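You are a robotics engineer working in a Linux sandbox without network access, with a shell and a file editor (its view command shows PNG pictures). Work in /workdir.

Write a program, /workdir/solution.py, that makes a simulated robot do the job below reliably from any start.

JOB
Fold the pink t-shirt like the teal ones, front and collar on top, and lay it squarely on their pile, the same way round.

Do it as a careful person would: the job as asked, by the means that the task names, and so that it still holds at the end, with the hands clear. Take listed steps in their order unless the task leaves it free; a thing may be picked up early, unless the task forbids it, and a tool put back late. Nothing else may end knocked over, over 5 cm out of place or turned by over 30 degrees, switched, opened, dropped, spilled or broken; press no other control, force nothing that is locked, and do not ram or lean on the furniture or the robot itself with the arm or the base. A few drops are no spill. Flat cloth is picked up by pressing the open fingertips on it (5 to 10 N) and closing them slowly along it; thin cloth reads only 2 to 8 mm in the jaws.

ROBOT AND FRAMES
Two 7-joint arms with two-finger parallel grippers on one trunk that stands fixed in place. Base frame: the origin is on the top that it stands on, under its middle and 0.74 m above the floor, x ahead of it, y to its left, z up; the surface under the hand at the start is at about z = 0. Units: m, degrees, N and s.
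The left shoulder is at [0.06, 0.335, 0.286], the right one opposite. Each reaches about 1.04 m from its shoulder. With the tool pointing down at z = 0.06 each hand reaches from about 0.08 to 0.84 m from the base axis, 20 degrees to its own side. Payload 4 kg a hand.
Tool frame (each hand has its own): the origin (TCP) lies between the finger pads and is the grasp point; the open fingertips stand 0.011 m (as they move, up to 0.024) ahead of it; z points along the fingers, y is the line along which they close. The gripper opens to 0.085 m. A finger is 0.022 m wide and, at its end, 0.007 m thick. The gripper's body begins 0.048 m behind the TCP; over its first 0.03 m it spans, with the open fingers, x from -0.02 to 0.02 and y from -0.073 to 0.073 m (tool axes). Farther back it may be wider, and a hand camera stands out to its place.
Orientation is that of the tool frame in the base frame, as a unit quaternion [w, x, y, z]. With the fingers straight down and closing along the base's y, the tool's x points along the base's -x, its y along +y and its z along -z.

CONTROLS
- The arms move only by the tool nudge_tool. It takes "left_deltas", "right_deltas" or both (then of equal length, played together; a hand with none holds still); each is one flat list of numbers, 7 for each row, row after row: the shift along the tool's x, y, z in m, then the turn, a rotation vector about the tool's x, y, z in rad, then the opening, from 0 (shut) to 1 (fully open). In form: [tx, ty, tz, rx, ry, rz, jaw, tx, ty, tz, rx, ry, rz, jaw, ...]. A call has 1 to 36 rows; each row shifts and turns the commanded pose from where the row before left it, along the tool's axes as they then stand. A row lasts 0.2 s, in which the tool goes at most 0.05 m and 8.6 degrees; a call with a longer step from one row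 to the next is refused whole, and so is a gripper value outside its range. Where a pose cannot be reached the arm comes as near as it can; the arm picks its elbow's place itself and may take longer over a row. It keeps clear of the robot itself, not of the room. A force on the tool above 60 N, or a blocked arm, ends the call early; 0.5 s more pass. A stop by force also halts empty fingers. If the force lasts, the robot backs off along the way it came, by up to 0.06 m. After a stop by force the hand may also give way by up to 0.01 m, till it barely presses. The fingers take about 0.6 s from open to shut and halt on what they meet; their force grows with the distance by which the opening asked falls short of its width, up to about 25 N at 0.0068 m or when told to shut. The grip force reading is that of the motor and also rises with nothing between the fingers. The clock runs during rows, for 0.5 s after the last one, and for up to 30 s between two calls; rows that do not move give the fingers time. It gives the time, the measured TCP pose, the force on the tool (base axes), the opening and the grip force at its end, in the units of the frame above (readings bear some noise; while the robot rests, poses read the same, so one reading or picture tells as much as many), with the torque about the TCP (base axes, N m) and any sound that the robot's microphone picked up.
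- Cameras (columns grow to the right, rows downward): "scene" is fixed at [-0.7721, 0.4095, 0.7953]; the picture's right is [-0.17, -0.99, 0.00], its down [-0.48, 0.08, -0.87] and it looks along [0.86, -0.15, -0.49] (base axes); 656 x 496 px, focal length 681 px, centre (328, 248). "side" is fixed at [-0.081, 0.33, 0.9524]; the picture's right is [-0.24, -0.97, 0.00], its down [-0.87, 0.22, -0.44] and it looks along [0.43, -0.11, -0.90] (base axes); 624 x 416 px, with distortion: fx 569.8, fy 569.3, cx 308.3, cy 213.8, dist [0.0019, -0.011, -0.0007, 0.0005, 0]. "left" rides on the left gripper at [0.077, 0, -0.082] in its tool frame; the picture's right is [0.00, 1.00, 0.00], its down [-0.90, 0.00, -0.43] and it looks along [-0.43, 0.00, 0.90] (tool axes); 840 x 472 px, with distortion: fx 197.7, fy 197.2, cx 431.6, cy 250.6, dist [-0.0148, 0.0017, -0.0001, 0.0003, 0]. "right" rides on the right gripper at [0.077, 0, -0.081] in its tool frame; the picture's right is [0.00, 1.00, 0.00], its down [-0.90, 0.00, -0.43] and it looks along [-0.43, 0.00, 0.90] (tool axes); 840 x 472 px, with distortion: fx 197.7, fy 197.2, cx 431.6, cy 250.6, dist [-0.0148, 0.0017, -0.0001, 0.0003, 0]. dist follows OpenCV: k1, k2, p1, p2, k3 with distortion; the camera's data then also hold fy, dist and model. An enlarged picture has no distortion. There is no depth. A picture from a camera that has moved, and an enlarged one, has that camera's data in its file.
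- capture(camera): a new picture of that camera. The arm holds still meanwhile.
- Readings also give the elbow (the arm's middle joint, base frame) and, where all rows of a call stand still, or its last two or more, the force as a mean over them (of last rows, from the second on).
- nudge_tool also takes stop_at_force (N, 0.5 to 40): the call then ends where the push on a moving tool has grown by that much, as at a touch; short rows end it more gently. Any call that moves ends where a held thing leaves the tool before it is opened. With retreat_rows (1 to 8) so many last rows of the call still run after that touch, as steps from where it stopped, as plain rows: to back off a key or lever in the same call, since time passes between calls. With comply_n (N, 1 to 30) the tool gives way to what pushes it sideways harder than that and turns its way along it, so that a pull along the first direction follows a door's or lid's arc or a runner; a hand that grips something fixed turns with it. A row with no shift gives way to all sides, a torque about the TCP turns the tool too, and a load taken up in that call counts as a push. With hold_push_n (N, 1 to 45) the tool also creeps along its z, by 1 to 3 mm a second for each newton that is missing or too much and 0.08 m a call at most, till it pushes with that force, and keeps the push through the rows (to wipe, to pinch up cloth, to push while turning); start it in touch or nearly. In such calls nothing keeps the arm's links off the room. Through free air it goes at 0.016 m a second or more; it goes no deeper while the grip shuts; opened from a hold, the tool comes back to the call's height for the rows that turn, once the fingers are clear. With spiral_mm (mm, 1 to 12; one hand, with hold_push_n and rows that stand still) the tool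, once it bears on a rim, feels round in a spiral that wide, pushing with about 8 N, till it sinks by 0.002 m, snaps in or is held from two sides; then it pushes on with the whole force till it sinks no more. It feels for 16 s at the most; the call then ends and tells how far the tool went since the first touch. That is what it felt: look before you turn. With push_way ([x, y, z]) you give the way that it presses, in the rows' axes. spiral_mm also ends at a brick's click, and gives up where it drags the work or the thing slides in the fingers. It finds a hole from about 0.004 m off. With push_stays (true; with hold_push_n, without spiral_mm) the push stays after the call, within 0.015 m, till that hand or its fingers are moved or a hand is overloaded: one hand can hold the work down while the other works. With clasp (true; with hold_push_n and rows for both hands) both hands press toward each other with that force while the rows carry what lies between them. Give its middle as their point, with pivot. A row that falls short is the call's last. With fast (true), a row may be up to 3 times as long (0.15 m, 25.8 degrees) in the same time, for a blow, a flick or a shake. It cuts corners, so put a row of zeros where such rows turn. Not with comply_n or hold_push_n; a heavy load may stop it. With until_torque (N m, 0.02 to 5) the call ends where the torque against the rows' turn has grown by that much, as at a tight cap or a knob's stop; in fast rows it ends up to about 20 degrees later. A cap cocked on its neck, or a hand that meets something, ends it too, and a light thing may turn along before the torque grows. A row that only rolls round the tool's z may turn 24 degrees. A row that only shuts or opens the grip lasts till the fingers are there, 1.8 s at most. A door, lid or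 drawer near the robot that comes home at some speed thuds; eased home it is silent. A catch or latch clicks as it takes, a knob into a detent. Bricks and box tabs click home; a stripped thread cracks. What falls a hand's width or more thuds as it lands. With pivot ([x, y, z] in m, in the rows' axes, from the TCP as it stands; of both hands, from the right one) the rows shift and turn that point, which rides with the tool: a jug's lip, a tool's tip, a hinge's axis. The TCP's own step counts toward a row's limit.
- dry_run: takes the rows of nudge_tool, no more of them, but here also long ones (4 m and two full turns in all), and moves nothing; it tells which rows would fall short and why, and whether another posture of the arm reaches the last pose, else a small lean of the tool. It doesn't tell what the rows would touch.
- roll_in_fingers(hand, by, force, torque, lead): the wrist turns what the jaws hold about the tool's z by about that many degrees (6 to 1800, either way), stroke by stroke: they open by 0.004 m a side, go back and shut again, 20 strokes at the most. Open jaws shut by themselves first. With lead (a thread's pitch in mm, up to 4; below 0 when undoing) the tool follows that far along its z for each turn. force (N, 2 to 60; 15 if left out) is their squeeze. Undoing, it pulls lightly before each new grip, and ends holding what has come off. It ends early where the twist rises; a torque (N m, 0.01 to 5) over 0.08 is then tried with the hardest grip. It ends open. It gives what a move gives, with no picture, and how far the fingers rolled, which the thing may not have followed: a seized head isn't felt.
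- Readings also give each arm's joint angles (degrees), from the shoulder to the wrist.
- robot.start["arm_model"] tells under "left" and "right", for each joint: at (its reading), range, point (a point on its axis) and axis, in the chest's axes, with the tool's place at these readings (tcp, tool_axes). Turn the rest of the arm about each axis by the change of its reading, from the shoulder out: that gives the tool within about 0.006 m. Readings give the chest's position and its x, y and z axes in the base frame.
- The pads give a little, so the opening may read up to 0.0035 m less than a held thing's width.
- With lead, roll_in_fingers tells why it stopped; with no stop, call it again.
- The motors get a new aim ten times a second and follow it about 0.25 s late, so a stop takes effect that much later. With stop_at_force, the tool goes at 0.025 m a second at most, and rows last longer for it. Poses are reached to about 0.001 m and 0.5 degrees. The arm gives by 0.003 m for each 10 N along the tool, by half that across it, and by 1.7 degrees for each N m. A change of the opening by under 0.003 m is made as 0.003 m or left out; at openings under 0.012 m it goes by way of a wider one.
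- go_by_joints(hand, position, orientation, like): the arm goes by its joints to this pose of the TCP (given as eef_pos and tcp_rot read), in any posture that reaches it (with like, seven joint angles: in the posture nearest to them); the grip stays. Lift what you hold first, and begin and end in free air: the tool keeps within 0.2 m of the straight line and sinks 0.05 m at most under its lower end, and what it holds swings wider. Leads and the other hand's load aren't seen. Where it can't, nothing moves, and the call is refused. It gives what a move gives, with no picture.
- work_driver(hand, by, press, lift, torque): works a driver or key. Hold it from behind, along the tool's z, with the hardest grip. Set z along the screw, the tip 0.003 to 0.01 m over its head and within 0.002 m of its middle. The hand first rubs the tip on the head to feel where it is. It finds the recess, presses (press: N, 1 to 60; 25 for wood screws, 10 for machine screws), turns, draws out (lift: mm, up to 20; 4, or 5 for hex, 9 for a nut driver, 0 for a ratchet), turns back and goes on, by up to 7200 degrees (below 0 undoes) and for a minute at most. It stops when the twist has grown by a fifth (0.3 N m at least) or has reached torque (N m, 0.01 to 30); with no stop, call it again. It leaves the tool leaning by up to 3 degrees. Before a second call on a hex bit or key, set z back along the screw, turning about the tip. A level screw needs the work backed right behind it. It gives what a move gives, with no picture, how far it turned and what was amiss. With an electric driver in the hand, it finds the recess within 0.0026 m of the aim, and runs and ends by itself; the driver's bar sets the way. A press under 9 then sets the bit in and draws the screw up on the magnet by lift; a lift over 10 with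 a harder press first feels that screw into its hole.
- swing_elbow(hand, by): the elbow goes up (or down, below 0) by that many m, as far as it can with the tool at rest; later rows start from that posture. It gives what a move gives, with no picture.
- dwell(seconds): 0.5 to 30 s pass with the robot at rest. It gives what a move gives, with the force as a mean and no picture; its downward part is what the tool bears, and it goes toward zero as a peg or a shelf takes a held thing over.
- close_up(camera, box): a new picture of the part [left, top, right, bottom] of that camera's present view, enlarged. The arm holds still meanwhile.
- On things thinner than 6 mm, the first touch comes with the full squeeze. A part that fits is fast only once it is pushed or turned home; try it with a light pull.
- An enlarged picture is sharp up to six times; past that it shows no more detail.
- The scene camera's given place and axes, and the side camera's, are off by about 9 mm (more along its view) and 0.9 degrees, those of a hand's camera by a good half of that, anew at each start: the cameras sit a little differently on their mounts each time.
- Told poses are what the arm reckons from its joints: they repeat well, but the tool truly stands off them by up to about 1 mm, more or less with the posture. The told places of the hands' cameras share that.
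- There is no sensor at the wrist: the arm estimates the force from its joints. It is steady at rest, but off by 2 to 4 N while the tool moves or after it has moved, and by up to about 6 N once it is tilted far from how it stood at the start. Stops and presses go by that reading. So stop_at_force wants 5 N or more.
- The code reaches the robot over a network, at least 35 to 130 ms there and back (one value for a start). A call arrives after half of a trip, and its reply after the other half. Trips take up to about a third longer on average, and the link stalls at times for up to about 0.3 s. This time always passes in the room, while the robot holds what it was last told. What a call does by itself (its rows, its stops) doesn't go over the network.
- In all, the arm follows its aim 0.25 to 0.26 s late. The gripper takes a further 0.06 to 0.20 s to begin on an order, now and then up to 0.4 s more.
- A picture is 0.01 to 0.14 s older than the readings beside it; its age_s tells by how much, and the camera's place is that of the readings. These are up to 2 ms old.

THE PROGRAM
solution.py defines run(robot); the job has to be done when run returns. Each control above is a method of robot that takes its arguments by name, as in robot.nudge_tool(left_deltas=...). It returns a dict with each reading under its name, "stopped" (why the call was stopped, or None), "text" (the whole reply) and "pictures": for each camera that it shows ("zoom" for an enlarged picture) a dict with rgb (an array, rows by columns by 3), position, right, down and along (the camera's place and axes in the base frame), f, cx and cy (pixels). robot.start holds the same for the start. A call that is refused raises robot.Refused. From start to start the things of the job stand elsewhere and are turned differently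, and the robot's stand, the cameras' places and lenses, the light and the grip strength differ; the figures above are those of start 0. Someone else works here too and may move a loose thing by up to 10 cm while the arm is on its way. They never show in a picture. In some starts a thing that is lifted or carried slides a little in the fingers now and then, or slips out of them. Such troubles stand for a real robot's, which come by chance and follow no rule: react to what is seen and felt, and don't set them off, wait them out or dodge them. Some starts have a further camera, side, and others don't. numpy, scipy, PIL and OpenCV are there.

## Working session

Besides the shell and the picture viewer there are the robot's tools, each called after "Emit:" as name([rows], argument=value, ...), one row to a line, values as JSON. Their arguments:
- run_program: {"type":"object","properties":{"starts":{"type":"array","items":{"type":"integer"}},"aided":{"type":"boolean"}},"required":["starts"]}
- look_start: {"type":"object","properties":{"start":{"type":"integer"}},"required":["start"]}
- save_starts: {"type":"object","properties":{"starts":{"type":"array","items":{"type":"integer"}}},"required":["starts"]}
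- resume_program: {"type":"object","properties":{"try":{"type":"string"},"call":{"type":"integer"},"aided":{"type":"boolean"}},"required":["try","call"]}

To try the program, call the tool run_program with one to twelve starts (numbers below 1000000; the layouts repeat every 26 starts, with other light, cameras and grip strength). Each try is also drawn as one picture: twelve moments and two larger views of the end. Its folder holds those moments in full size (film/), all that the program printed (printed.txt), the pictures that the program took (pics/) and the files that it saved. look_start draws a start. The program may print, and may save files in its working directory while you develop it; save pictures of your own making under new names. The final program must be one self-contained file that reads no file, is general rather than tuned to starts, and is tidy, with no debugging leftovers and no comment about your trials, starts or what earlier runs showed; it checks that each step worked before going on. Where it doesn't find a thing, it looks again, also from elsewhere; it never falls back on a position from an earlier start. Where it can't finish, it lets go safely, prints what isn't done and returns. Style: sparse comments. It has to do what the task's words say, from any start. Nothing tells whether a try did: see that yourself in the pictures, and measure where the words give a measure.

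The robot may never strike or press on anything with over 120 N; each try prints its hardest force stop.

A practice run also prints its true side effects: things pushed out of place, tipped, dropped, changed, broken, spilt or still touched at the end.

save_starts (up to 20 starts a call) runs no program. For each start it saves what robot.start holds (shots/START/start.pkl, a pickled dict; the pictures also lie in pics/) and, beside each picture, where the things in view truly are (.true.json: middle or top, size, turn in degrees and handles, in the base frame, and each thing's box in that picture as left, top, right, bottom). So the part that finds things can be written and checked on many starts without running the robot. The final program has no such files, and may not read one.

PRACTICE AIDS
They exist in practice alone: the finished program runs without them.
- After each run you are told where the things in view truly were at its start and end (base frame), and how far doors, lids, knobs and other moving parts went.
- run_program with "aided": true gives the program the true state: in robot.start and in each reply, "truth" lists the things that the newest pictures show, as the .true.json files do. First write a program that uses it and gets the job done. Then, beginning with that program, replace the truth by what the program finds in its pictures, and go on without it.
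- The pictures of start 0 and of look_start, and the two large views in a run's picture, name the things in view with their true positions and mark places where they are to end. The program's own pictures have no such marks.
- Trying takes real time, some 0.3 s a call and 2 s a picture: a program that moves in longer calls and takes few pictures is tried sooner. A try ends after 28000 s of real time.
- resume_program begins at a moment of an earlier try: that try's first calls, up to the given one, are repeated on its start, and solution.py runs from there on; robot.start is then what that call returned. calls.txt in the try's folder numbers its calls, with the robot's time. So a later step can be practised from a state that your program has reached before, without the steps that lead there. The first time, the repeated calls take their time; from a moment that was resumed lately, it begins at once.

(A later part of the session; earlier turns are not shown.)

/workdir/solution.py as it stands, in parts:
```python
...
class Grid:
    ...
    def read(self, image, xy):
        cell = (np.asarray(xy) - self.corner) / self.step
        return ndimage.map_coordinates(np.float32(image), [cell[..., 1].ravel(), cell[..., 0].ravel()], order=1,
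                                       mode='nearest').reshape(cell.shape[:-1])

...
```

```bash
cd /workdir; cat src/c_sight.py
```

```text
# ---------------------------------------------------------------- cameras

def disc(radius):
    return cv2.getStructuringElement(cv2.MORPH_ELLIPSE, (2 * radius + 1,) * 2)


def opened(mask, radius):
    return cv2.morphologyEx(np.uint8(mask), cv2.MORPH_OPEN, disc(radius)) > 0


def closed(mask, radius):
    return cv2.morphologyEx(np.uint8(mask), cv2.MORPH_CLOSE, disc(radius)) > 0


def blur(image, sigma):
    return cv2.GaussianBlur(np.float32(image), (0, 0), sigma)


def largest(mask):
    labels, count = ndimage.label(mask)
    return labels == 1 + np.bincount(labels.ravel())[1:].argmax() if count else mask


class View:
    """A hand camera's picture as brightness and two colour ratios, each against the table top's."""

    def __init__(self, picture, hand, balls=()):
        self.hand, self.rgb = hand, np.asarray(picture['rgb'])
        self.told = np.array(picture['position']), np.array([picture[k] for k in ('right', 'down', 'along')]).T
        self.eye, self.axes = self.told
        self.k = np.array([[picture['f'], 0, picture['cx']], [0, picture.get('fy', picture['f']), picture['cy']], [0, 0, 1]])
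        self.lens = np.array(picture.get('dist', np.zeros(5)), float)
        self.clear = np.ones(self.rgb.shape[:2], np.uint8)
        self.clear[max(0, int(self.k[1, 2] + 0.15 * self.k[1, 1])):] = 0
        for *centre, radius in balls:
            sight = np.subtract(centre, self.eye)
            if sight @ self.axes[:, 2] > 0.06:
                rim = along(np.arange(12) * np.pi / 6) @ np.linalg.svd(sight[None])[2][1:] * radius + centre
                cv2.fillConvexPoly(self.clear, np.int32(np.clip(self.pixels(rim), -2000, 3000)).T.copy(), 0)
        r, g, b = np.moveaxis(np.log(blur(self.rgb, 0.6) + 4), -1, 0)
        grey = (np.abs(r - g) < 0.22) & (np.abs(b - g) < 0.28) & (self.clear > 0) & (self.rgb.max(-1) < 250)
        self.tone = np.dstack([(r + g + b) / 3, r - g, b - g])
        if grey.sum() > 500:
            self.tone -= np.median(self.tone[grey & (g >= np.percentile(g[grey], 65))], 0)

    def correct(self, error):
        self.eye, self.axes = self.told[0] + self.told[1] @ error[:3], self.told[1] @ turned(error[3:])

    def rays(self, pixels):
        flat = cv2.undistortPoints(np.asarray(pixels, float).reshape(-1, 1, 2), self.k, self.lens)[:, 0]
        return unit(np.c_[flat, np.ones(len(flat))])

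    def pixels(self, points):
        ray = (points - self.eye) @ self.axes
        x, y = (ray[..., k] / np.maximum(ray[..., 2], 1e-3) for k in (0, 1))
        k1, k2, p1, p2, _ = self.lens
        rr = x * x + y * y
        gain = np.where(rr < 7, 1 + k1 * rr + k2 * rr * rr, 9)
        x, y = x * gain + 2 * p1 * x * y + p2 * (rr + 2 * x * x), y * gain + p1 * (rr + 2 * y * y) + 2 * p2 * x * y
        return np.float32(self.k[0, 0] * x + self.k[0, 2]), np.float32(self.k[1, 1] * y + self.k[1, 2])

    def above(self, xy, z):
        """Brightness, redness and blueness at these places on a level plane, and which of them are in sight."""
        u, v = self.pixels(np.dstack([xy, np.zeros(xy.shape[:2]) + z]))
        tone = cv2.remap(self.tone, u, v, cv2.INTER_LINEAR, borderMode=cv2.BORDER_REPLICATE)
        return (*np.moveaxis(tone, -1, 0), cv2.remap(self.clear, u, v, cv2.INTER_NEAREST) > 0)


class Grid:
    """A square map; columns run along x, rows along y."""

    def __init__(self, centre, reach, step):
        self.step, self.corner = step, np.asarray(centre, float)[:2] - reach
        ticks = np.arange(int(2 * reach / step) + 1) * step
        self.xy = self.corner + np.dstack(np.meshgrid(ticks, ticks))

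    def read(self, image, xy):
        cell = (np.asarray(xy) - self.corner) / self.step
        return ndimage.map_coordinates(np.float32(image), [cell[..., 1].ravel(), cell[..., 0].ravel()], order=1,
                                       mode='nearest').reshape(cell.shape[:-1])

    def pick(self, image, xy):
        cell = np.clip((xy - self.corner) / self.step + 0.5, 0, len(image) - 1).astype(int)
        return image[cell[..., 1], cell[..., 0]]

    def depth(self, mask):
        """How far each cell lies inside the mask; below 0 outside."""
        inside, outside = (cv2.distanceTransform(np.uint8(m), cv2.DIST_L2, 5) for m in (mask, ~mask))
        return np.clip(np.where(mask, inside - 0.5, 0.5 - outside) * self.step, -2, 2)

    def draw(self, polygon):
        return cv2.fillPoly(np.zeros(self.xy.shape[:2], np.uint8), [np.int32((polygon - self.corner) / self.step * 16)], 1, shift=4) > 0


def is_pink(light, red, blue):
    return (red > 0.25) & (blue > 0.14 * red) & (blue < 0.6 * red + 0.05) & (light > -2.2)


def is_teal(light, red, blue):
    return (red < -0.3) & (np.abs(blue) < 0.25)


def is_print(light, red, blue):
    return (red > 0.3) & (blue > -0.4 * red) & (blue < 0.05 * red) & (light > -2)


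def is_top(light, red, blue):
    return (np.abs(red) < 0.08) & (np.abs(blue) < 0.08) & (light > -1.1)


def shared_features(views):
    """For each two of the views, the rays to the spots that both show."""
    sift, found, pairs = cv2.SIFT_create(2000, contrastThreshold=0.008), [], []
    for view in views:
        grey = np.uint8(np.sqrt(cv2.cvtColor(view.rgb, cv2.COLOR_RGB2GRAY) / 255) * 255)
        keys, marks = sift.detectAndCompute(grey, view.clear)
        if len(keys) > 10:
            found.append((view, view.rays([k.pt for k in keys]), marks))
    for (a, ra, ma), (b, rb, mb) in itertools.combinations(found, 2):
        if dist(a.told[0], b.told[0]) > 0.05:
            matches = cv2.BFMatcher().knnMatch(ma, mb, k=2)
            i, j = np.array([(m.queryIdx, m.trainIdx) for m, n in matches if m.distance < 0.8 * n.distance], int).reshape(-1, 2).T
            pairs.append((a, b, ra[i], rb[j]))
    return pairs


def mount_errors(pairs):
    """How each camera sits off its told place: rays to one spot have to meet."""
    def misses(x):
        out = []
        for a, b, ra, rb in pairs:
            for view in (a, b):
                view.correct(x.reshape(2, 6)[HANDS.index(view.hand)])
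            base, ra, rb = unit(b.eye - a.eye), ra @ a.axes.T, rb @ b.axes.T
            na, nb = np.cross(base, ra), np.cross(base, rb)
            out.append((na * rb).sum(1) / np.sqrt((na * na).sum(1) + (nb * nb).sum(1) + 1e-9))
        return out

    x, spread = np.zeros(12), np.tile([0.003] * 3 + [0.005] * 3, 2)
    for limit, noise in ((0.035, 0.008), (0.012, 0.004), (0.005, 0.003)):
        pairs = [(a, b, ra[abs(m) < limit], rb[abs(m) < limit]) for (a, b, ra, rb), m in zip(pairs, misses(x))]
        x = optimize.least_squares(lambda x: np.concatenate([np.arcsinh(m / noise) for m in misses(x)] + [x / spread]), x, x_scale=spread).x
    return dict(zip(HANDS, x.reshape(2, 6)))


# ---------------------------------------------------------------- the table and the pile

def place(points, pose):
    """From a garment's own axes (across, toward its collar) to the table."""
    pose, points = np.asarray(pose), np.asarray(points)
    ahead = along(pose[..., None, 2])
    flat = points.reshape(-1, 2)
    return (pose[..., None, :2] - flat[:, :1] * perp(ahead) + flat[:, 1:] * ahead).reshape(pose.shape[:-1] + points.shape)


def local(points, pose):
    ahead, offset = along(pose[2]), np.asarray(points)[..., :2] - pose[:2]
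    return np.stack([offset @ -perp(ahead), offset @ ahead], -1)


def votes(views, grid, z, test):
    """In what share of the views each cell passes the test, and in how many it is seen."""
    yes = seen = 0
    for view in views:
        *tone, clear = view.above(grid.xy, z)
        yes, seen = yes + (test(*tone) & clear), seen + clear
    return yes / np.maximum(seen, 1), seen


def find_table(views):
    """The four edges of the top as (outward normal, offset), and those of them that have a wall behind."""
    grid = Grid((0.2, 0), 1.0, 0.004)

    def bare(light, red, blue):
        crack = light < cv2.morphologyEx(light, cv2.MORPH_CLOSE, disc(3)) - 0.22
        cloth = cv2.dilate(np.uint8(is_pink(light, red, blue) | is_teal(light, red, blue)), disc(4)) > 0
        return is_top(light, red, blue) & ~crack | cloth

    share, seen = votes(views, grid, 0, bare)
    on, off = share > 0.6, (share <= 0.6) & (seen > 0)
    solid = opened(on, 4)
    rim = grid.xy[off & (cv2.dilate(np.uint8(solid), disc(1)) > 0)]
    seed = np.array([0.15, 0])

    def support(angle):
        normal = along(angle)
        points = rim[grid.read(solid, rim - 0.02 * normal) > 0.5]
        counts = np.histogram(points @ normal - seed @ normal, np.arange(0.1, 1.1, grid.step))[0]
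        return np.convolve(counts, [1, 1, 1], 'same') * grid.step

    angle = max(np.radians(np.arange(0, 90, 0.5)), key=lambda a: sum(support(a + k * np.pi / 2).max() for k in range(4)))
    floor = votes(views, grid, 0, lambda light, red, blue: blue < -0.3)[0] > 0.5
    edges = []
    for k in range(4):
        normal, lengths = along(angle + k * np.pi / 2), support(angle + k * np.pi / 2)
        first = np.argmax(lengths >= min(0.2, lengths.max()))
        edges.append((normal, seed @ normal + 0.1 + grid.step * (first + lengths[first:first + 4].argmax())))
    beyond = [grid.xy @ normal - offset for normal, offset in edges]
    walls = []
    for k, edge in enumerate(edges):
        band = (beyond[k] > 0.04) & (beyond[k] < 0.3) & (beyond[k - 1] < 0) & (beyond[(k + 1) % 4] < 0) & (seen > 0)
        if band.sum() < 200 or floor[band].mean() < 0.1 and on[band].mean() < 0.5:
            walls.append(edge)
    return edges, walls


def mirrored(half):
    half = np.array(half, float)
    return np.vstack([half, half[-2:0:-1] * [-1, 1]])


def outline(polygon, spacing):
    """Evenly spaced points round a polygon that runs anticlockwise, their outward normals and their sides' numbers."""
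    points, normals, sides = [], [], []
    for k, (a, b) in enumerate(zip(polygon, np.roll(polygon, -1, 0))):
        count = max(1, round(dist(a, b) / spacing))
        points += [a + (b - a) * (i + 0.5) / count for i in range(count)]
        normals += [-perp(unit(b - a))] * count
        sides += [min(k, len(polygon) - 1 - k)] * count
    return np.array(points), np.array(normals), np.array(sides)


# Patterns, from the middle of the bottom edge round the right side to the neck.
FOLDED = mirrored([[0, -0.11], [0.082, -0.106], [0.09, -0.01], [0.09, 0.086], [0.062, 0.096], [0.05, 0.107], [0.025, 0.097], [0, 0.095]])
SHIRT = mirrored([[0, -0.212], [0.158, -0.212], [0.158, 0.032], [0.195, 0.021], [0.24, 0.095], [0.125, 0.172], [0.06, 0.198],
                  [0.047, 0.212], [0.025, 0.202], [0, 0.2]])
HEM, SEAM, UNDERARM, CUFF, SLEEVE, SHOULDER, COLLAR = range(7)
PILE_TOP = 0.042


def find_pile(views, edges):
    """The pose of the top teal shirt, by how much its outline misses the pattern, and how much worse another way round fits."""
    grid = Grid((0.25, 0), 0.8, 0.002)
    (top, seen), (foot, _) = (votes(views, grid, z, is_teal) for z in (PILE_TOP - 0.006, 0.012))
    mask = largest(opened((top > 0.9) & (foot > 0.9) & (margin(edges, grid.xy) > -0.03), 2))
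    if mask.sum() * grid.step ** 2 < 0.015:
        return None, 1.0, 0.0
    depth, points = grid.depth(ndimage.binary_fill_holes(mask)), outline(FOLDED, 0.006)[0]
    known = grid.depth(seen > 0) > 0.008
    centre, _, turn = cv2.minAreaRect(np.float32(grid.xy[mask]))

    def misses(pose):
        spots = place(points, pose)
        return np.where(grid.read(known, spots) > 0.5, grid.read(depth, spots), 0.002)

    fits = [optimize.least_squares(misses, [*centre, np.radians(turn + 90 * k)], loss='soft_l1', f_scale=0.004, x_scale=[1, 1, 10])
            for k in range(4)]
    best, second = sorted(fits, key=lambda fit: fit.cost)[:2]
    return best.x, np.sqrt(np.mean(best.fun ** 2)), second.cost / best.cost


def margin(edges, xy):
    return np.min([offset - xy @ normal for normal, offset in edges], 0)


# ---------------------------------------------------------------- the shirt

def shirt_mask(views, grid, z):
    """The cells that every view shows as shirt, and those of them that show its print."""
    hits, marks, seen = 0, 0, 0
    for view in views:
        light, red, blue, clear = view.above(grid.xy, z)
        pink, brown = opened(is_pink(light, red, blue), 1), opened(is_print(light, red, blue), 2)
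        cream = opened((blue < -0.06) & (red < 0.16) & (light > -0.8), 2) & (grid.depth(brown) > -0.06)
        hits = hits + (ndimage.binary_fill_holes(closed(pink | brown | cream, 1)) & clear)
        marks, seen = marks + (brown & clear), seen + clear
    return (hits == seen) & (seen > 0), (marks == seen) & (seen > 0), seen


class Cloth:
    """The shirt from above: its outline, the stitching along it and the height of its surface."""

    def __init__(self, views, centre, edges, floor=0.0, reach=0.36):
        self.views, self.floor, self.grid = views, floor, Grid(centre, reach, 0.002)
        grid = self.grid
        mask, marks, seen = shirt_mask(views, grid, floor + 0.004)
        self.mask = largest(opened(mask & (margin(edges, grid.xy) > -0.06), 1))
        self.area = self.mask.sum() * grid.step ** 2
        self.found = self.area > 0.004
        if not self.found:
            return
        self.cells = grid.xy[self.mask]
        self.centre = self.cells.mean(0)
        self.print = grid.xy[marks & self.mask]
        self.depth = grid.depth(self.mask)
        contour = max(cv2.findContours(np.uint8(self.mask), cv2.RETR_EXTERNAL, cv2.CHAIN_APPROX_NONE)[0], key=len)[::-1, 0]
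        path = ndimage.gaussian_filter1d(grid.corner + contour * grid.step, 1.5, axis=0, mode='wrap')
        length = np.r_[0, np.cumsum(dist(path[1:], path[:-1]))]
        self.rim = np.stack([np.interp(np.arange(0, length[-1], 0.004), length, path[:, k]) for k in (0, 1)], -1)
        self.normals = -perp(unit(np.roll(self.rim, -3, 0) - np.roll(self.rim, 3, 0)))
        self.hidden = grid.read(np.pad(seen[1:-1, 1:-1] == 0, 1, constant_values=True), self.rim + 0.006 * self.normals) > 0.2
        self.stitched = self.stitching()

    def stitching(self):
        """How clearly a dark line runs along the rim, a finger's width inside it."""
        inward, aside = np.arange(0.003, 0.0235, 0.001), np.arange(-0.012, 0.0125, 0.002)
        xy = self.rim[:, None, None] - inward[:, None, None] * self.normals[:, None, None] + aside[:, None] * perp(self.normals)[:, None, None]
        total = count = 0
        for view in self.views:
            light, _, _, clear = view.above(xy.reshape(len(xy), -1, 2), self.floor + 0.004)
            profile = light.reshape(xy.shape[:-1]).mean(-1)
            dip = np.minimum(profile[:, :-8], profile[:, 8:]) - profile[:, 4:-4]
            total, count = total + dip.max(1) * clear.all(1), count + clear.all(1)
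        return total / np.maximum(count, 1)

    def grip(self, target, jaws, width, firm=0.0):
        """The place nearest to the target at which both fingertips stand on the cloth; `firm` resists a shift along the jaws."""
        spots = self.cells[np.argsort(dist(self.cells, target))[:1500]]
        pads = place([[a, b * width / 2] for a in (-0.009, 0.009) for b in (-1, 1)], [0, 0, jaws])
        short = over(0.003, self.grid.read(self.depth, spots[:, None] + pads)).max(1)
        return spots[np.argmin(dist(spots, target) + 2.5 * short + firm * np.abs((spots - target) @ along(jaws)))]

    def tips(self):
        """The corners that stand out of the outline, each with how much it looks like a free end of the shirt."""
        filled = self.grid.read(cv2.filter2D(np.float32(self.mask), -1, disc(20) / disc(20).sum()), self.rim)
        heights, found = self.heights(), []
        for k in np.flatnonzero((filled == ndimage.minimum_filter1d(filled, 15, mode='wrap')) & (filled < 0.44) & ~self.hidden):
            near = dist(self.cells, self.rim[k]) < 0.04
            inward = unit(self.cells[near].mean(0) - self.rim[k])
            height = np.percentile(heights[self.mask][near], 55)
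            stitched = np.mean(np.roll(self.stitched, 6 - k)[:13] > 0.025)
            found.append((self.rim[k] + 0.012 * inward, 0.25 * (0.44 - filled[k]) + 0.02 * stitched - 2.5 * height, height))
        return found

    def heights(self):
        """The height at which the last two views' textures agree best, for each cell."""
        levels, scores = self.floor + np.arange(-0.008, 0.085, 0.004), []
        for z in levels:
            a, b = (blur(x, 0.5) - blur(x, 2.5) for x in (view.above(self.grid.xy, z)[0] for view in self.views[-2:]))
            a, b = (x / np.sqrt(blur(x * x, 3) + 1e-4) for x in (a, b))
            scores.append(blur(a * b * self.mask, 4))
        return levels[np.argmax(scores, 0)] - self.floor


class Fit:
    """The shirt's pattern laid over the outline, with some shear and stretch; `seen` marks where the two agree."""
    points, normals, parts = outline(SHIRT, 0.012)
    weights = np.where((parts > SEAM) & (parts < SHOULDER), 0.4, 1.0) * np.where(parts >= COLLAR, 1.5, 1)

    def __init__(self, cloth, pose):
        self.cloth, self.x = cloth, np.r_[pose, 0, 0, 0]
        for reach in (0.025, 0.018, 0.012, 0.01):
            near, seen = self.match(reach)
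            target, normal, points = cloth.rim[near[seen]], cloth.normals[near[seen]], self.points[seen]
            weight = self.weights[seen, None] / 0.012
            prior = np.diag(1 / np.array([0.05, 0.05, 0.3, 0.1, 0.04, 0.03]))
            slopes = np.stack([((self.place(points, self.x + 1e-4 * e) - self.place(points)) * normal).sum(1) / 1e-4 for e in np.eye(6)], 1)
            misses = ((target - self.place(points)) * normal).sum(1, keepdims=True)
            step = np.linalg.lstsq(np.vstack([slopes * weight, prior]), np.r_[(misses * weight)[:, 0], 0, 0, 0, -prior[3:, 3:] @ self.x[3:]], rcond=None)
            self.x = self.x + step[0]
        self.near, self.seen = self.match(0.011)
        self.stitched = self.seen & (cloth.stitched[self.near] > 0.025)
        inside = cloth.grid.draw(self.place(SHIRT))
        self.stray = (cloth.mask & (cloth.grid.depth(inside) < -0.012)).sum() * cloth.grid.step ** 2
        self.cover = (cloth.mask & inside).sum() / max(inside.sum(), 1)
        worth = self.weights * np.where(self.parts == HEM, np.where(self.stitched, 1.6, 0.2), 1) \
            * np.where((self.parts == SEAM) & self.stitched, 0.3, 1)
        self.score = 0.012 * worth[self.seen].sum() - 18 * self.stray
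        self.pose = self.x[:3]

    def place(self, points, x=None):
        x = self.x if x is None else x
        return place(np.asarray(points) @ [[1 + x[4], x[3] / 2], [x[3] / 2, 1 + x[5]]], x[:3])

    def match(self, reach):
        spots = self.place(self.points)
        agree = place(self.normals, [0, 0, self.x[2]]) @ self.cloth.normals.T
        apart = dist(spots[:, None], self.cloth.rim) + (agree < 0.86) + self.cloth.hidden
        return apart.argmin(1), apart.min(1) < reach

    def share(self, flags, part, side=0, near=None, reach=0.05):
        """How much of a part of the pattern, on one side or near a point, is flagged."""
        chosen = (self.parts == part) & (self.points[:, 0] * side >= 0)
        if near is not None:
            chosen &= dist(self.points, near) < reach
        return flags[chosen].mean()

    @classmethod
    def best(cls, cloth):
        rim, normals, stitched = cloth.rim[::2], cloth.normals[::2], cloth.stitched[::2] > 0.025
        worth = cls.weights[:, None] * np.where(cls.parts[:, None] == HEM, np.where(stitched, 1.6, 0.2), 1)
        grid, peaks = Grid(cloth.centre, 0.2, 0.008), []
        bins = [grid.corner[k] + grid.step * (np.arange(len(grid.xy) + 1) - 0.5) for k in (1, 0)]
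        for angle in np.radians(np.arange(0, 360, 4)):
            i, j = np.nonzero(place(cls.normals, [0, 0, angle]) @ normals.T > 0.93)
            centres = rim[j] - place(cls.points, [0, 0, angle])[i]
            tally = blur(np.histogram2d(centres[:, 1], centres[:, 0], bins, weights=worth[i, j])[0], 1)
            peaks.append((tally.max(), np.r_[grid.xy.reshape(-1, 2)[tally.argmax()], angle]))
        peaks.sort(key=lambda peak: -peak[0])
        return max((cls(cloth, pose) for _, pose in peaks[:24]), key=lambda fit: fit.score)


class Band:
    """A shirt with its sides folded in, measured in its own axes."""

    def __init__(self, cloth, ahead):
        self.cloth = cloth
        centre, _, turn = cv2.minAreaRect(np.float32(cloth.cells))
        self.pose = np.r_[centre, ahead + wrap(4 * (np.radians(turn) - ahead)) / 4]
        for _ in range(2):
            cells = local(cloth.cells, self.pose)
            self.stations = np.arange(cells[:, 1].min() + 0.02, cells[:, 1].max() - 0.04, 0.006)
            self.sides = np.array([(u.min(), u.max()) for u in (cells[np.abs(cells[:, 1] - v) < 0.003, 0] for v in self.stations)])
            slope, middle = np.polyfit(self.stations, self.sides.mean(1), 1)
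            self.pose = np.r_[place([middle, 0], self.pose), self.pose[2] - slope]
        self.width, self.taper = np.median(np.diff(self.sides)), np.polyfit(self.stations, np.diff(self.sides)[:, 0], 1)[0]
        cells, across = local(cloth.cells, self.pose), np.arange(-0.45, 0.45, 0.01) * self.width
        ends = np.array([(v.min(), v.max()) for v in (cells[np.abs(cells[:, 0] - u) < 0.002, 1] for u in across)])
        shifts = np.arange(-0.04, 0.04, 0.002)
        misses = ends[:, 1] - np.interp(np.abs(across - shifts[:, None]), *SHIRT[9:3:-1].T)
        level = np.median(misses, 1)
        fault = np.abs(misses - level[:, None]).mean(1)
        self.neck, self.neck_fault = shifts[fault.argmin()], fault.min()
        self.top, self.bottom = level[fault.argmin()] + SHIRT[:, 1].max(), np.median(ends[:, 0])
        self.length = self.top - self.bottom

    def edges(self, v):
        return np.array([np.interp(v, self.stations, side) for side in self.sides.T])
```

```bash
cd /workdir; cat src/d_job.py; cat x_exp.py
```

```text
# ---------------------------------------------------------------- the job

MIRROR = np.array([-1, 1])
FOLD = 0.09  # from the shirt's middle to each side fold
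LIMIT = 6  # the worst hindrance that a plan may have


def ring(centre, radius):
    return np.c_[np.asarray(centre)[:2] + radius * along(np.arange(8) * np.pi / 4), np.zeros(8)]


def frame(ends, inside):
    """The pose midway between two points that faces away from `inside`."""
    middle, normal = np.mean(ends, 0), perp(ends[0] - ends[1])
    return np.r_[middle, heading(normal if normal @ (middle - inside) > 0 else -normal)]


def crooked(angle):
    """What it costs to have the line between the hands at this angle."""
    return (over(np.abs(natural(angle) - np.pi / 2), 1.0) / 0.5) ** 2 + 100 * (np.abs(natural(angle) - np.pi / 2) > 2.0)


class Lay:
    """Taking the shirt up at two grips and drawing it out on the table. Places are given across and along the way it is
    drawn, from the middle of the hands at the end: `rest` is its outline then, `later` the grips that may come next,
    and each of `ways` a cost and a list of (along, height, slack of the jaws)."""

    def __init__(self, name, grips, inside, span, rest, ways, later, flips=(False,), width=0.035, thick=0.004, spare=0.01):
        self.name, self.span, self.ways, self.later, self.flips = name, span, ways, later, flips
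        self.rest = np.vstack([rest, (rest[::3] + rest.mean(0)) / 2, rest.mean(0)])
        self.start = frame(np.array(grips), inside)
        self.grips = np.array(sorted(grips, key=lambda grip: local(grip, self.start)[0]))
        self.width, self.thick, self.spare, self.sweep, self.outlook, self.slack = width, thick, spare, 0.0, None, 45


def drawn_out(hang):
    return [(cost, [(-hang - drag - 0.04, min(hang + 0.04, 0.49), 45), (0.06 - hang - drag, hang - 0.025, 45),
                    (-(hang + drag) / 2, 0.48 * hang, 45), (-0.04, 0.045, 15), (0, 0.012, 15)])
            for cost, drag in ((0, 0.11), (1.5, 0.07), (5, 0.03))]


class Job(Hands):
    def __init__(self, robot):
        super().__init__(robot)
        self.pairs, self.errors = [], dict.fromkeys(HANDS, np.zeros(6))
        self.edges = self.pile = self.spot = None
        self.room = Grid((0.2, 0), 1.0, 0.005)

    def shoot(self, hand, points=None):
        """A picture from the hand's camera, enlarged round the points if there are any."""
        balls = [self.planner.fixed]
        for h in HANDS:
            own = np.c_[self.arm[h].balls(self.posture(h), np.array(self.state[h + '_elbow'])), RADII * 1.25]
            balls.append(own[:6] if h == hand else own)
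        if points is None:
            picture = self.link.capture(camera=hand)['pictures'][hand]
        else:
            (p, r), lens = self.pose(hand), self.link.start['pictures'][hand]
            rays = (points - p - r @ self.mount[hand][0]) @ (r @ self.mount[hand][1])
            pixels = rays[:, :2] / np.maximum(rays[:, 2:], 0.05) * lens['f'] + [lens['cx'], lens['cy']]
            size = np.array(lens['rgb'].shape[1::-1]) - 1
            box = np.r_[np.clip(pixels.min(0) - 8, 0, size - 60), np.clip(pixels.max(0) + 8, 60, size)]
            picture = self.link.close_up(camera=hand, box=[int(v) for v in box])['pictures']['zoom']
        return View(picture, hand, np.vstack(balls))

    def settle(self, views):
        self.pairs = self.pairs[:6] + self.pairs[6:][-12:] + shared_features(views)
        self.errors = mount_errors(self.pairs)
        for view in views:
            view.correct(self.errors[view.hand])
        return views

    def look(self, centre, radius, stereo=False):
        points = ring(centre, radius)
        self.travel(self.vantage(points), dict.fromkeys(HANDS, 1.0))
        views = [self.shoot(h, points) for h in HANDS]
        if stereo:
            hand = min(HANDS, key=lambda h: dist(views[HANDS.index(h)].eye[:2], centre[:2]))
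            views.sort(key=lambda view: view.hand == hand)
            self.shift({hand: np.array([0, 0.07 if hand == 'left' else -0.07, 0])})
            views.append(self.shoot(hand, points))
        return self.settle(views)

    def overview(self, turn=0.4):
        for h in sorted(HANDS, key=lambda h: abs(self.tip(h)[1])):
            side = 1 if h == 'left' else -1
            self.straighten(h, self.arm[h].solve(at((0.33, 0.16 * side), 0.42), facing(-turn * side, -0.2)))
        return self.settle([self.shoot(h) for h in HANDS])

    def survey(self):
        """Finds the table, the pile and the shirt."""
        views = []
        for turn in (0.4, 0.0, 0.8):
            views += self.overview(turn)
            self.edges, self.planner.walls = find_table(views)
            self.pile, self.spot = find_pile(views, self.edges)[0], self.spot_shirt(views)
            if self.pile is not None and self.spot is not None and self.measure_pile():
                return True
        return False

    def spot_shirt(self, views):
        share, _ = votes(views, self.room, 0.015, is_pink)
        mask = largest(opened((share > 0.6) & (margin(self.edges, self.room.xy) > 0), 1))
        return self.room.xy[mask].mean(0) if mask.sum() * self.room.step ** 2 > 0.004 else None

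    def measure_pile(self):
        for radius in (0.19, 0.24, 0.3):
            pose, miss, lead = find_pile(self.look(self.pile, radius), self.edges)
            self.note('pile', pose, miss, lead)
            if pose is not None:
                self.pile = pose
                if miss < 0.005 and lead > 1.5:
                    self.chart()
                    return True
        return False

    def chart(self):
        """Clearances on the table: from what stands tall, from the pile and from the edge."""
        xy = self.room.xy
        self.tall = np.min([dist(xy, ball[:2]) - ball[3] for ball in self.planner.fixed if ball[2] < 0.12], 0)
        if self.planner.walls:
            self.tall = np.minimum(self.tall, margin(self.planner.walls, xy))
        self.free = np.minimum(self.tall, -self.room.depth(self.room.draw(place(FOLDED, self.pile))) - 0.01)
        self.edge = margin(self.edges, xy)

    def see_shirt(self, radius=0.3, floor=0.0, stereo=False):
        cloth = None
        for attempt in range(3):
            cloth = Cloth(self.look(self.spot, radius, stereo), self.spot, self.edges, floor)
            if cloth.found and cloth.hidden.mean() < 0.04 + 0.1 * attempt:
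                self.spot = cloth.centre
                break
            spot = self.spot_shirt(self.overview(0.4 * attempt) if not cloth.found else [self.shoot(h) for h in HANDS])
            self.spot, radius = self.spot if spot is None else spot, radius + 0.05
        return cloth if cloth.found else None

    def stretched(self, hand, xy, z):
        """A rough cost of having the hand there."""
        shoulder = self.arm[hand].shoulder
        reach = dist(xy, shoulder[:2])
        return (over(reach, 0.66 - 0.35 * over(z, 0.25)) / 0.05) ** 2 + (over(0.2, reach) / 0.04) ** 2 \
            + (over(-xy[..., 1] * np.sign(shoulder[1]), 0.22) / 0.08) ** 2 + (over(0.1, xy[..., 0]) / 0.04) ** 2

    def places(self, lay):
        """For each way round, the best place for the lay by clearances and reach."""
        grid, found = Grid((0.28, 0), 0.7, 0.02), []
        xy = grid.xy[self.room.pick(np.minimum(self.edge, self.free), grid.xy) > 0.02]

        def short(chart, points, need, scale):
            return (over(need, self.room.pick(chart, place(points, poses)).min(1)) / scale) ** 2

        for angle, flip in itertools.product(np.radians(np.arange(0, 360, 15)), lay.flips):
            poses, mirror = np.c_[xy, np.full(len(xy), angle)], MIRROR if flip else 1
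            rest, ends = lay.rest * mirror, np.array([[-lay.span / 2, 0], [lay.span / 2, 0]]) * mirror
            orders = [k for k in (1, -1) if crooked(heading(np.subtract(*place(ends, poses[0])[::k])))
                      + crooked(heading(np.subtract(*lay.grips[::k]))) < 100]
            if not orders:
                continue
            base = short(self.free, rest, 0.02, 0.01) + short(self.edge, rest, 0.01, 0.02) + short(self.free, ends, 0.05, 0.02)
            base = base + np.min([short(self.free, pair * mirror, 0.07, 0.025) + short(self.edge, pair * mirror, 0.04, 0.015) + np.min(
                [sum(self.stretched(h, place(p, poses), 0) for h, p in zip(HANDS, (pair * mirror)[::k]))
                 + crooked(heading(np.subtract(*place(pair * mirror, poses[0])[::k]))) for k in (1, -1)], 0) for pair in lay.later], 0)
            keep = np.argsort(base)[:150]
            poses, base, best = poses[keep], base[keep], {}
            for extra, way in lay.ways:
                reaches = np.array([w[0] for w in way])
                across = np.linspace(rest[:, 0].min(), rest[:, 0].max(), 9)
                curtain = np.dstack(np.meshgrid(across, np.linspace(reaches.min(), max(reaches.max(), 0), 8))).reshape(-1, 2)
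                swept = np.vstack([rest - [0, over(rest[:, 1].min() - reaches[0], 0.03) * t] for t in (0.5, 1)])
                cost = base + extra + short(self.tall, curtain, 0.015, 0.012) + short(self.free, swept, 0.0, 0.015) \
                    + short(self.edge, swept, -0.02, 0.025) + short(self.edge, ends * 0.5 + [0, reaches[0]], -0.02, 0.02)
                for k in orders:
                    total = cost + sum(self.stretched(h, place(end + [0, w[0]], poses), w[1]) for h, end in zip(HANDS, ends[::k])
                                       for w in (way[0], way[-1])) / 2
                    if k not in best or total.min() < best[k][0]:
                        best[k] = total.min(), poses[total.argmin()], ends[::k], lay.grips[::k], way
            found += best.values()
        return sorted(found, key=lambda option: option[0])

    def plan(self, lay):
        options = []
        for cost, pose, ends, grips, way in self.places(lay)[:16]:
            angle, ahead = natural(heading(np.subtract(*place(ends, pose)))), along(pose[2])
            start = pose[:2] + ahead * way[0][0]
            span = np.clip(dist(*grips), 0.75 * lay.span, lay.span)
            steps = lift_steps(grips, start, angle, span, way[0][1], self.floor(grips), slack=lay.slack)
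            curtains = [np.linspace(s['left'].p[:2], s['right'].p[:2], 5) for s in steps[2:]]
            cost += (over(0.04, self.room.pick(self.tall, np.array(curtains)).min()) / 0.02) ** 2
            cost += lay.outlook(pose) if lay.outlook else 0
            label = len(steps), pose, cost
            steps += [bar(pose[:2] + ahead * q, angle, lay.span, z, slack, speed=0.03) for q, z, slack in way]
            options.append((cost, steps, label))
        return self.planner.choose(options, 6) if options else None

    def floor(self, grips):
        return PILE_TOP * (np.abs(local(grips, self.pile)) < [0.11, 0.13]).all(1).any()

    def perform(self, lay, plan):
        _, worst, poses, (count, pose, _) = plan
        self.note(lay.name, 'plan', plan[0], plan[3][2], worst, pose, lay.grips, lay.span)
        if worst > LIMIT or not self.hover(poses, lay.width):
            return False
        if not self.pinch(poses, lay.width, lay.thick):
            self.note('missed')
            self.let_go()
            return False
        self.note('pinched')
        done = self.carry(part(poses, 1, count))
        self.note('up', done)
        if done:
            span = self.stretch(lay.span + lay.spare)
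            self.note('stretched', span)
            self.watch(lay.name + 'hang')
            for left, right in zip(poses['left'][count:], poses['right'][count:]):
                change = unit((left['p'] - right['p']) * [1, 1, 0]) * (span - lay.span) / 2
                left['p'], right['p'] = left['p'] + change, right['p'] - change
        if not self.carry(part(poses, count + done)):
            done = False
            self.note('blocked')
            self.carry(part(poses, -1)) or self.carry({h: poses[h][count - 1:0:-1] for h in HANDS})
        done = done and all(self.holds(h) for h in HANDS)
        self.note('laid', done)
        self.let_go(at(along(pose[2]), 0) * lay.sweep, lay.width)
        self.spot = place(lay.rest.mean(0), pose)
        return done

    def watch(self, tag):
        pass

    def spread(self, name, cloth, targets, marks, later, flips, **how):
        """The lay that holds the shirt at the pattern's two marks, which now lie near the targets."""
        width = how.get('width', 0.035)
        grips = np.array(targets)
        for _ in range(2):
            grips = np.array([cloth.grip(t, heading(grips[0] - grips[1]) + np.pi / 2, width) for t in targets])
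        marks = np.array(marks)
        held = frame(marks, np.zeros(2))
        rest, later = local(outline(SHIRT, 0.05)[0], held) + [0, width / 2], local(np.array(later), held) + [0, width / 2]
        hang = -rest[:, 1].min()
        return Lay(name, grips, cloth.centre, dist(*marks), rest, drawn_out(hang), later, flips, **how)

    def open_up(self, cloth, tries):
        """Lays from the ends that stand out of a crumpled shirt, the likeliest first."""
        pairs = [(dist(a[0], b[0]) + a[1] + b[1], a, b) for a, b in itertools.combinations(cloth.tips(), 2) if 0.13 < dist(a[0], b[0]) < 0.5]
        pairs.sort(key=lambda pair: -pair[0])
        for _, a, b in pairs[tries % 3:][:4]:
            span = max(0.27, dist(a[0], b[0]))
            jaws = heading(a[0] - b[0]) + np.pi / 2
            grips = [cloth.grip(tip[0], jaws, 0.04) for tip in (a, b)]
            rest = outline(np.array([[-0.17, -0.37], [0.17, -0.37], [span / 2 + 0.03, 0.02], [-span / 2 - 0.03, 0.02]]), 0.05)[0]
            later = np.array([[[s * 0.13, -0.04], [s * 0.14, -0.3]] for s in (1, -1)])
            yield Lay('heap', grips, cloth.centre, span, rest, drawn_out(0.41), later, (False, True), 0.04, max(a[2], b[2], 0.006), 0.07)


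import os, time, json
CORNER, CUFFMARK = np.array([0.14, -0.195]), np.array([0.205, 0.085])
LINE = np.array([[FOLD, -0.196], [FOLD, 0.166]])
STRIP = outline(np.array([[-FOLD, -0.212], [FOLD, -0.212], [FOLD, 0.2], [-FOLD, 0.2]]), 0.05)[0]

class Exp(Job):
    def __init__(s, robot, P):
        super().__init__(robot); s.t0 = time.time(); s.f = open('log.txt', 'w'); s.P = P; s.tag = 'first'; s.count = 0; s.truth = {}
    def note(s, *a):
        st = s.state
        print(f"[{st['t']:.0f}|{time.time() - s.t0:.0f}]", *[np.round(x, 3).tolist() if isinstance(x, (np.ndarray, float)) else x for x in a],
              '| o', [round(float(st[h + '_opening']) * 1000, 1) for h in HANDS], 'tip', [s.tip(h).round(3).tolist() for h in HANDS],
              'F', [np.round(st[h + '_contact_force']).astype(int).tolist() for h in HANDS], 'q3', [st[h + '_joint angles'][2] for h in HANDS], st.get('stopped'), file=s.f, flush=True)
    def settle(s, views):
        views = super().settle(views); s.count += 1
        for v in views: v.jpg = cv2.imencode('.jpg', v.rgb[..., ::-1], [cv2.IMWRITE_JPEG_QUALITY, 95])[1]
        import pickle
        pickle.dump(dict(views=[dict(hand=v.hand, jpg=v.jpg, told=v.told, k=v.k, lens=v.lens, clear=np.packbits(v.clear), error=s.errors[v.hand]) for v in views],
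                         edges=s.edges, pile=s.pile, spot=s.spot, t=s.state['t']), open(f'k{s.count:02d}_{s.tag}.pkl', 'wb'))
        return views
    def watch(s, tag):
        if 'fold' in tag or 'pile' in tag:
            for c in ('scene', 'side', 'left'):
                if c in s.link.start['pictures']: cv2.imwrite(f'w{s.count:02d}_{tag}_{c}.jpg', s.link.capture(camera=c)['pictures'][c]['rgb'][..., ::-1])
    def attempt(s, lays):
        for lay in lays:
            plan = s.plan(lay)
            if plan and plan[1] <= LIMIT:
                s.tag = lay.name; s.end = plan[3][1]; s.last = lay
                return s.perform(lay, plan)
            s.note('no plan', lay.name, plan and plan[1])
        return None
    def fold_lay(s, grips, inside, side, p, name='fold'):
        width = p.get('width', 0.035); w = width / 2; held = frame(LINE * [side, 1], np.zeros(2))
        rest = local(STRIP, held) + [0, w]; later = [local(np.array([[0.07, -0.016], [-0.07, -0.016]]), held) + [0, w]]
        hang = FOLD + 0.24 - w
        if p.get('single'):
            rest = np.vstack([rest, local(outline(SHIRT, 0.05)[0], held) + [0, w]]); rest = rest[rest[:, 1] < w + 0.005]
            ways = [(c, [(q, z, 15) for q, z, _ in way[:3]] + [(-0.075, 0.065, 15), (0, 0.012, 15)]) for c, way in drawn_out(hang)]
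        else:
            xr, hr = p['xr'], p['hr']
            ways = [(0, [(xr + 0.24, hang + 0.03, 15), (xr + 0.17, hang - 0.03, 15), (xr + 0.03, hr + 0.015, 15), (xr, hr, 15), (xr + 0.05, hr - 0.012, 15), (-0.07, 0.062, 15), (0, 0.012, 15)])]
            rest = np.vstack([rest, local(np.array([[-side * 0.0, 0.1]]), held) + [0, xr + 0.24 + FOLD]])
        lay = Lay(name, grips, inside, dist(*LINE), rest, ways, later, (False,), width, 0.006, 0.012); lay.sweep = p.get('sweep', 0.012); lay.slack = 30
        lay.collar = np.sign(local(np.array([side * FOLD, 1.0]), held)[0])
        def outlook(pose):
            ahead = pose[2] - lay.collar * np.pi / 2
            return s.planner.choose(s.pile_options(np.r_[place(later[0].mean(0), pose), ahead], 0.14, s.P['end'], short=True), 0)[0] / 2
        lay.outlook = outlook
        return lay
    def pile_options(s, held, span, p, short=False, floor=0.0, shift=(0, 0)):
        w = p.get('width', 0.045) / 2; hang = 0.228 - w
        for k in (1, -1):
            marks = np.array([[-span / 2, 0], [span / 2, 0]])[::k]
            grips, ends = place(marks, held), place(marks, s.pile); angle = natural(heading(ends[0] - ends[1]))
            cost = crooked(angle) + crooked(heading(grips[0] - grips[1]))
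            end = -0.108 + w + shift[1]
            way = [(p.get('from', 0.14), PILE_TOP + hang + 0.025), (p.get('from', 0.14), PILE_TOP + hang - p.get('dip', 0.035)), (0.085, PILE_TOP + hang - p.get('dip', 0.035) - 0.015), (end + 0.05, PILE_TOP + 0.055), (end, PILE_TOP + 0.016)]
            spot = lambda q: place([shift[0], q], s.pile)
            steps = lift_steps(grips, spot(way[0][0]), angle, span, way[0][1], floor, rise=floor + hang + 0.04, slack=15)
            if short: yield cost, [steps[0], steps[len(steps) // 2 + 1], steps[-1]], 0; continue
            if cost < 100 or k == -1:
                yield cost, steps + [bar(spot(q), angle, span, z, 15, speed=0.025) for q, z in way], (len(steps), np.r_[spot(end), s.pile[2] + np.pi], cost)
    def to_pile(s, held, span, p, floor=0.0, name='pile'):
        plan = s.planner.choose(s.pile_options(held, span, p, floor=floor))
        lay = Lay(name, place(np.array([[-span / 2, 0], [span / 2, 0]]), held), place([0, 1], held), span, np.array([[0, -0.09]]), None, None, width=p.get('width', 0.045), thick=0.014, spare=0.0)
        lay.sweep = p.get('sweep', 0.012); s.tag = name; s.note('hind', [[round(float(s.planner.hindrance(h, x['q'])[0]), 1) for x in plan[2][h]] for h in HANDS])
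        return s.perform(lay, plan)
    def flatten(s, cloth):
        tries = 0
        for k in range(7):
            if cloth is None: return None, None, None
            fit = Fit.best(cloth); front = len(cloth.print) > 100
            corner = {x: min(fit.share(fit.stitched, HEM, x, CORNER * [x, 1], 0.1), fit.share(fit.seen, SEAM, x, CORNER * [x, 1], 0.1)) for x in (1, -1)}
            line = {x: min(fit.share(fit.stitched, HEM, x, LINE[0] * [x, 1], 0.07), fit.share(fit.seen, SHOULDER, x), fit.share(fit.seen, SEAM, x), fit.share(fit.seen, COLLAR) + 0.1) for x in (1, -1)}
            s.note('state', fit.score, fit.cover, fit.stray, fit.x, front, 'corner', np.array(list(corner.values())), 'line', np.array(list(line.values())))
            sides = [x for x in sorted(line, key=lambda x: -line[x]) if line[x] > 0.6]
            if front and fit.cover > 0.88 and sides and (k > 2 or not s.P.get('hem')): return cloth, fit, sides
            lays = []; lines = [LINE, LINE * MIRROR]; corners = [[CORNER, CORNER * MIRROR]]
            if fit.cover > 0.45 and fit.score > 0.45:
                if min(corner.values()) > 0.55:
                    lays.append(s.spread('hem', cloth, fit.place(SHIRT[1] * [[1, 1], [-1, 1]]), [[0.144, -0.19], [-0.144, -0.19]], lines, (not front,)))
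                for x in sorted(corner, key=lambda x: -corner[x]):
                    cells = local(cloth.cells, fit.pose) * [x, 1]; arm = (cells[:, 0] > 0.13) & (cells[:, 1] > -0.01)
                    if corner[x] > 0.55 and arm.sum() > 50:
                        tip = cloth.cells[arm][np.argmax(cells[arm] @ [1, 0.3])]
                        lays.append(s.spread('side', cloth, [fit.place(SHIRT[1] * [x, 1]), tip], [CORNER * [x, 1], CUFFMARK * [x, 1]], lines + corners, (not front,), spare=0.035))
                if min(fit.share(fit.seen, SHOULDER, x) for x in (1, -1)) > 0.6 and fit.share(fit.seen, COLLAR) > 0.6:
                    lays.append(s.spread('sh', cloth, fit.place([[0.13, 0.17], [-0.13, 0.17]]), [[0.125, 0.15], [-0.125, 0.15]], lines + corners, (not front,)))
            if s.attempt(lays) is None:
                if k: cloth = s.see_shirt(0.25, stereo=True)
                if s.attempt(s.open_up(cloth, tries)) is None: return None, None, None
                tries += 1
            if os.path.exists('/workdir/tmp/smoke'): s.see_shirt(); return None, None, None
            cloth = s.see_shirt()
        return None, None, None
    def band(s, ahead):
        cloth = s.see_shirt(0.26, stereo=True); b = Band(cloth, ahead)
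        s.note('band', b.pose, 'w', b.width, 'taper', b.taper, 'len', b.length, 'neck', b.neck, b.neck_fault, 'out', b.sides[:, 1].max() - b.width / 2, -b.sides[:, 0].min() - b.width / 2)
        return b

def E(**k): return k
VARIANTS = {
    1: E(f=[E(xr=-0.20, hr=0.15), E(xr=-0.20, hr=0.17)], end=E(inset=0.02)),
    2: E(f=[E(xr=-0.22, hr=0.16), E(xr=-0.18, hr=0.16)], end=E(inset=0.016, width=0.035), hem=1),
    4: E(f=[E(xr=-0.18, hr=0.14), E(xr=-0.22, hr=0.14)], end=E(inset=0.02, width=0.06)),
    5: E(f=[E(xr=-0.20, hr=0.16, width=0.05), E(xr=-0.20, hr=0.16, width=0.025)], end=E(inset=0.025, dip=0.02), hem=1),
    7: E(f=[E(xr=-0.24, hr=0.13, sweep=0.025), E(xr=-0.2, hr=0.13, sweep=0.0)], end=E(inset=0.014, sweep=0.025)),
    13: E(f=[E(single=1), E(second=1, up=0.15, back=0.14)], end=E(inset=0.02), hem=1),
    14: E(f=[E(single=1), E(second=1, up=0.17, back=0.18)], end=E(inset=0.02, width=0.055)),
    17: E(f=[E(single=1, width=0.045), E(second=1, up=0.15, back=0.17)], end=E(inset=0.02, sweep=0.0)),
    0: E(f=[E(xr=-0.21, hr=0.15)], end=E(inset=0.02)),
    3: E(f=[E(xr=-0.19, hr=0.15)], end=E(inset=0.02)),
    11: E(f=[E(xr=-0.21, hr=0.14)], end=E(inset=0.02)),
    20: E(f=[E(xr=-0.20, hr=0.155)], end=E(inset=0.02)),
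}

def run(robot):
    n = int(os.getcwd().split('start')[-1]); P = VARIANTS.get(n % 26, VARIANTS[0]); s = Exp(robot, P)
    if not s.survey(): print('no survey'); return
    s.tag = 'start'; cloth, fit, sides = s.flatten(s.see_shirt(0.18, stereo=True))
    if cloth is None: print('not flat'); return
    def line_grips(cloth, fit, x, width):
        t = fit.place([[x * FOLD, -0.212], [x * FOLD, 0.186]]); return [cloth.grip(q, heading(t[0] - t[1]) + np.pi / 2, width, 3) for q in t]
    p = P['f'][0]
    if s.attempt(s.fold_lay(line_grips(cloth, fit, x, p.get('width', 0.035)), fit.pose[:2], x, p) for x in sides) is None: print('no fold'); return
    ahead = s.end[2] - s.last.collar * np.pi / 2; side = s.last.collar * -1
    for p in P['f'][1:]:
        if p.get('second'):
            cloth = s.see_shirt(); fit = Fit.best(cloth); x = max((1, -1), key=lambda x: fit.share(fit.seen, SEAM, x)); s.note('second', fit.x, fit.score, x)
            grips = np.array(line_grips(cloth, fit, x, 0.035)); pose = frame(grips, fit.pose[:2]); d = along(pose[2])
            def options():
                for k in (1, -1):
                    a = natural(heading(np.subtract(*grips[::k])))
                    way = [(-0.04, 0.06), (-p['back'] * 0.8, p['up']), (-p['back'], p['up'] + 0.005), (-p['back'] + 0.05, p['up'] - 0.02), (-0.08, 0.062), (-0.015, 0.012)]
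                    yield crooked(a), [bar(pose[:2], a, dist(*grips), 0, 0, level=True)] + [bar(pose[:2] + d * q, a, dist(*grips), z, 15, speed=0.025) for q, z in way], (3, pose, 0)
            lay = Lay('fold2', grips, fit.pose[:2], dist(*grips), np.array([[0, -0.09]]), None, None, thick=0.006, spare=0); lay.sweep = 0.012; s.tag = 'fold2'
            s.perform(lay, s.planner.choose(options()))
        else:
            b = s.band(ahead); width = p.get('width', 0.035); lays = []
            if b.length < 0.38: break
            for x in sorted((1, -1), key=lambda x: -x * local(s.end[:2], b.pose)[0])[:1]:
                t = place(np.array([[b.edges(v)[(x + 1) // 2] - x * (width / 2 + 0.003), v] for v in (b.bottom, b.top - 0.026)]), b.pose)
                lays.append(s.fold_lay([b.cloth.grip(q, b.pose[2] + np.pi / 2, width, 3) for q in t], b.pose[:2], x, p, 'refold'))
            if s.attempt(lays) is not None: ahead = s.end[2] - s.last.collar * np.pi / 2
    b = s.band(ahead); p = P['end']; v = b.top - 0.228; e = b.edges(v)
    if b.length < 0.36: print('bad band'); return
    s.tag = 'pilelook'; s.measure_pile()
    s.to_pile(np.r_[place([e.mean(), v], b.pose), b.pose[2]], max(e[1] - e[0] - 2 * p['inset'], 0.125), p)
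    s.spot = s.pile[:2]; cloth = s.see_shirt(0.2, PILE_TOP + 0.01, stereo=True)
    b = Band(cloth, s.pile[2]); s.note('final', local(b.pose, s.pile), wrap(b.pose[2] - s.pile[2]), b.width, b.length)
    if n % 2 and b.length < 0.27 and b.width < 0.22:
        v = b.bottom + p.get('width', 0.045) / 2 + 0.004; e = b.edges(v + 0.01)
        s.to_pile(np.r_[place([e.mean(), v], b.pose), b.pose[2]], max(e[1] - e[0] - 2 * p['inset'], 0.125), p, PILE_TOP + 0.01, 'repile')
        s.spot = s.pile[:2]; s.see_shirt(0.2, PILE_TOP + 0.01, stereo=True)
    print('done', round(time.time() - s.t0))
```

```bash
cd /workdir; cat src/[a-d]_*.py x_exp.py > solution.py; touch tmp/smoke; python3 -c "import ast;ast.parse(open('solution.py').read())"; cat tmp/tale.py; cat tmp/lib.py
```

```text
# tale.py DIRPATTERN step starts...   one row for each start
exec(open('/workdir/tmp/lib.py').read())
rows=[]; step=float(sys.argv[2]); skip=os.environ.get('SKIP','first|pilelook'); import re
for s in sys.argv[3:]:
    ims=[]
    for f in sorted(glob.glob(sys.argv[1]+f'start{s}/k*.pkl')):
        if re.search(skip,os.path.basename(f)): continue
        d=load(f); z=0.055 if 'pile' in d['tag'] else 0.004
        c=Cloth(d['V'],d['spot'],d['edges'],z-0.004); g=Grid(c.centre if c.found else d['spot'],0.29,step)
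        v=max(d['V'],key=lambda v:v.above(c.grid.xy,z)[3][c.mask].mean() if c.found else 0)
        ims.append(label(show(colour(v,g,z)),f"{s} {d['tag']}"))
    rows.append(ims)
n=max(map(len,rows)); sheet(sum([r+[rows[0][0]*0]*(n-len(r)) for r in rows],[]),n)
import pickle,time,glob,json,sys,os
exec(''.join(open(f).read() for f in sorted(glob.glob('/workdir/src/[a-d]_*.py'))))
def pic(f):
    p=json.load(open(f[:-3]+'json')); p['rgb']=cv2.imread(f)[...,::-1].copy(); return p
FIX=np.vstack([POST]+[[[0.06,y,z,0.052] for z in np.arange(0.03,0.35,0.04)] for y in (0.335,-0.335)])
def looks(run,s):
    out=[]
    for f in sorted(glob.glob(f'/workdir/runs/{run}_start{s}/v*_left.jpg')):
        tag=f.split('_')[-2]
        if tag[0]!='L' and tag!='first': continue
        n=int(os.path.basename(f)[1:3]); g=glob.glob(f'/workdir/runs/{run}_start{s}/v{n+1:02d}_*_right.jpg')[0]
        a,b=pic(f),pic(g); out.append((tag.lstrip('L'),[View(a,'left',FIX),View(b,'right',FIX)],b))
    return out
def show(im):  # map -> picture with x up, y to the left
    return np.ascontiguousarray(np.swapaxes(im,0,1)[::-1,::-1])
def colour(v,g,z=0.003):
    u,w=v.pixels(np.dstack([g.xy,g.xy[...,0]*0+z])); return cv2.remap(v.rgb[...,::-1],u,w,cv2.INTER_LINEAR)
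def sheet(ims,cols,f='/workdir/tmp/m.jpg'):
    ims=list(ims)+[ims[0]*0]*(-len(ims)%cols); cv2.imwrite(f,np.vstack([np.hstack(ims[i:i+cols]) for i in range(0,len(ims),cols)]))
def load(f):
    d=pickle.load(open(f,'rb')); V=[]
    for v in d['views']:
        rgb=cv2.imdecode(v['jpg'],1)[...,::-1].copy(); k=v['k']; A=v['told'][1]
        x=View(dict(rgb=rgb,position=v['told'][0],right=A[:,0],down=A[:,1],along=A[:,2],f=k[0,0],fy=k[1,1],cx=k[0,2],cy=k[1,2],dist=v['lens']),v['hand'])
        x.clear=np.unpackbits(v['clear'])[:x.clear.size].reshape(x.clear.shape); x.correct(v['error']); V.append(x)
    d['V']=V; d['tag']=os.path.basename(f)[:-4]; return d
def label(im,text):
    for k,l in enumerate(text.split('|')): cv2.putText(im,l,(2,12+13*k),0,.42,(0,0,0),3); cv2.putText(im,l,(2,12+13*k),0,.42,(0,255,255))
    return im
```

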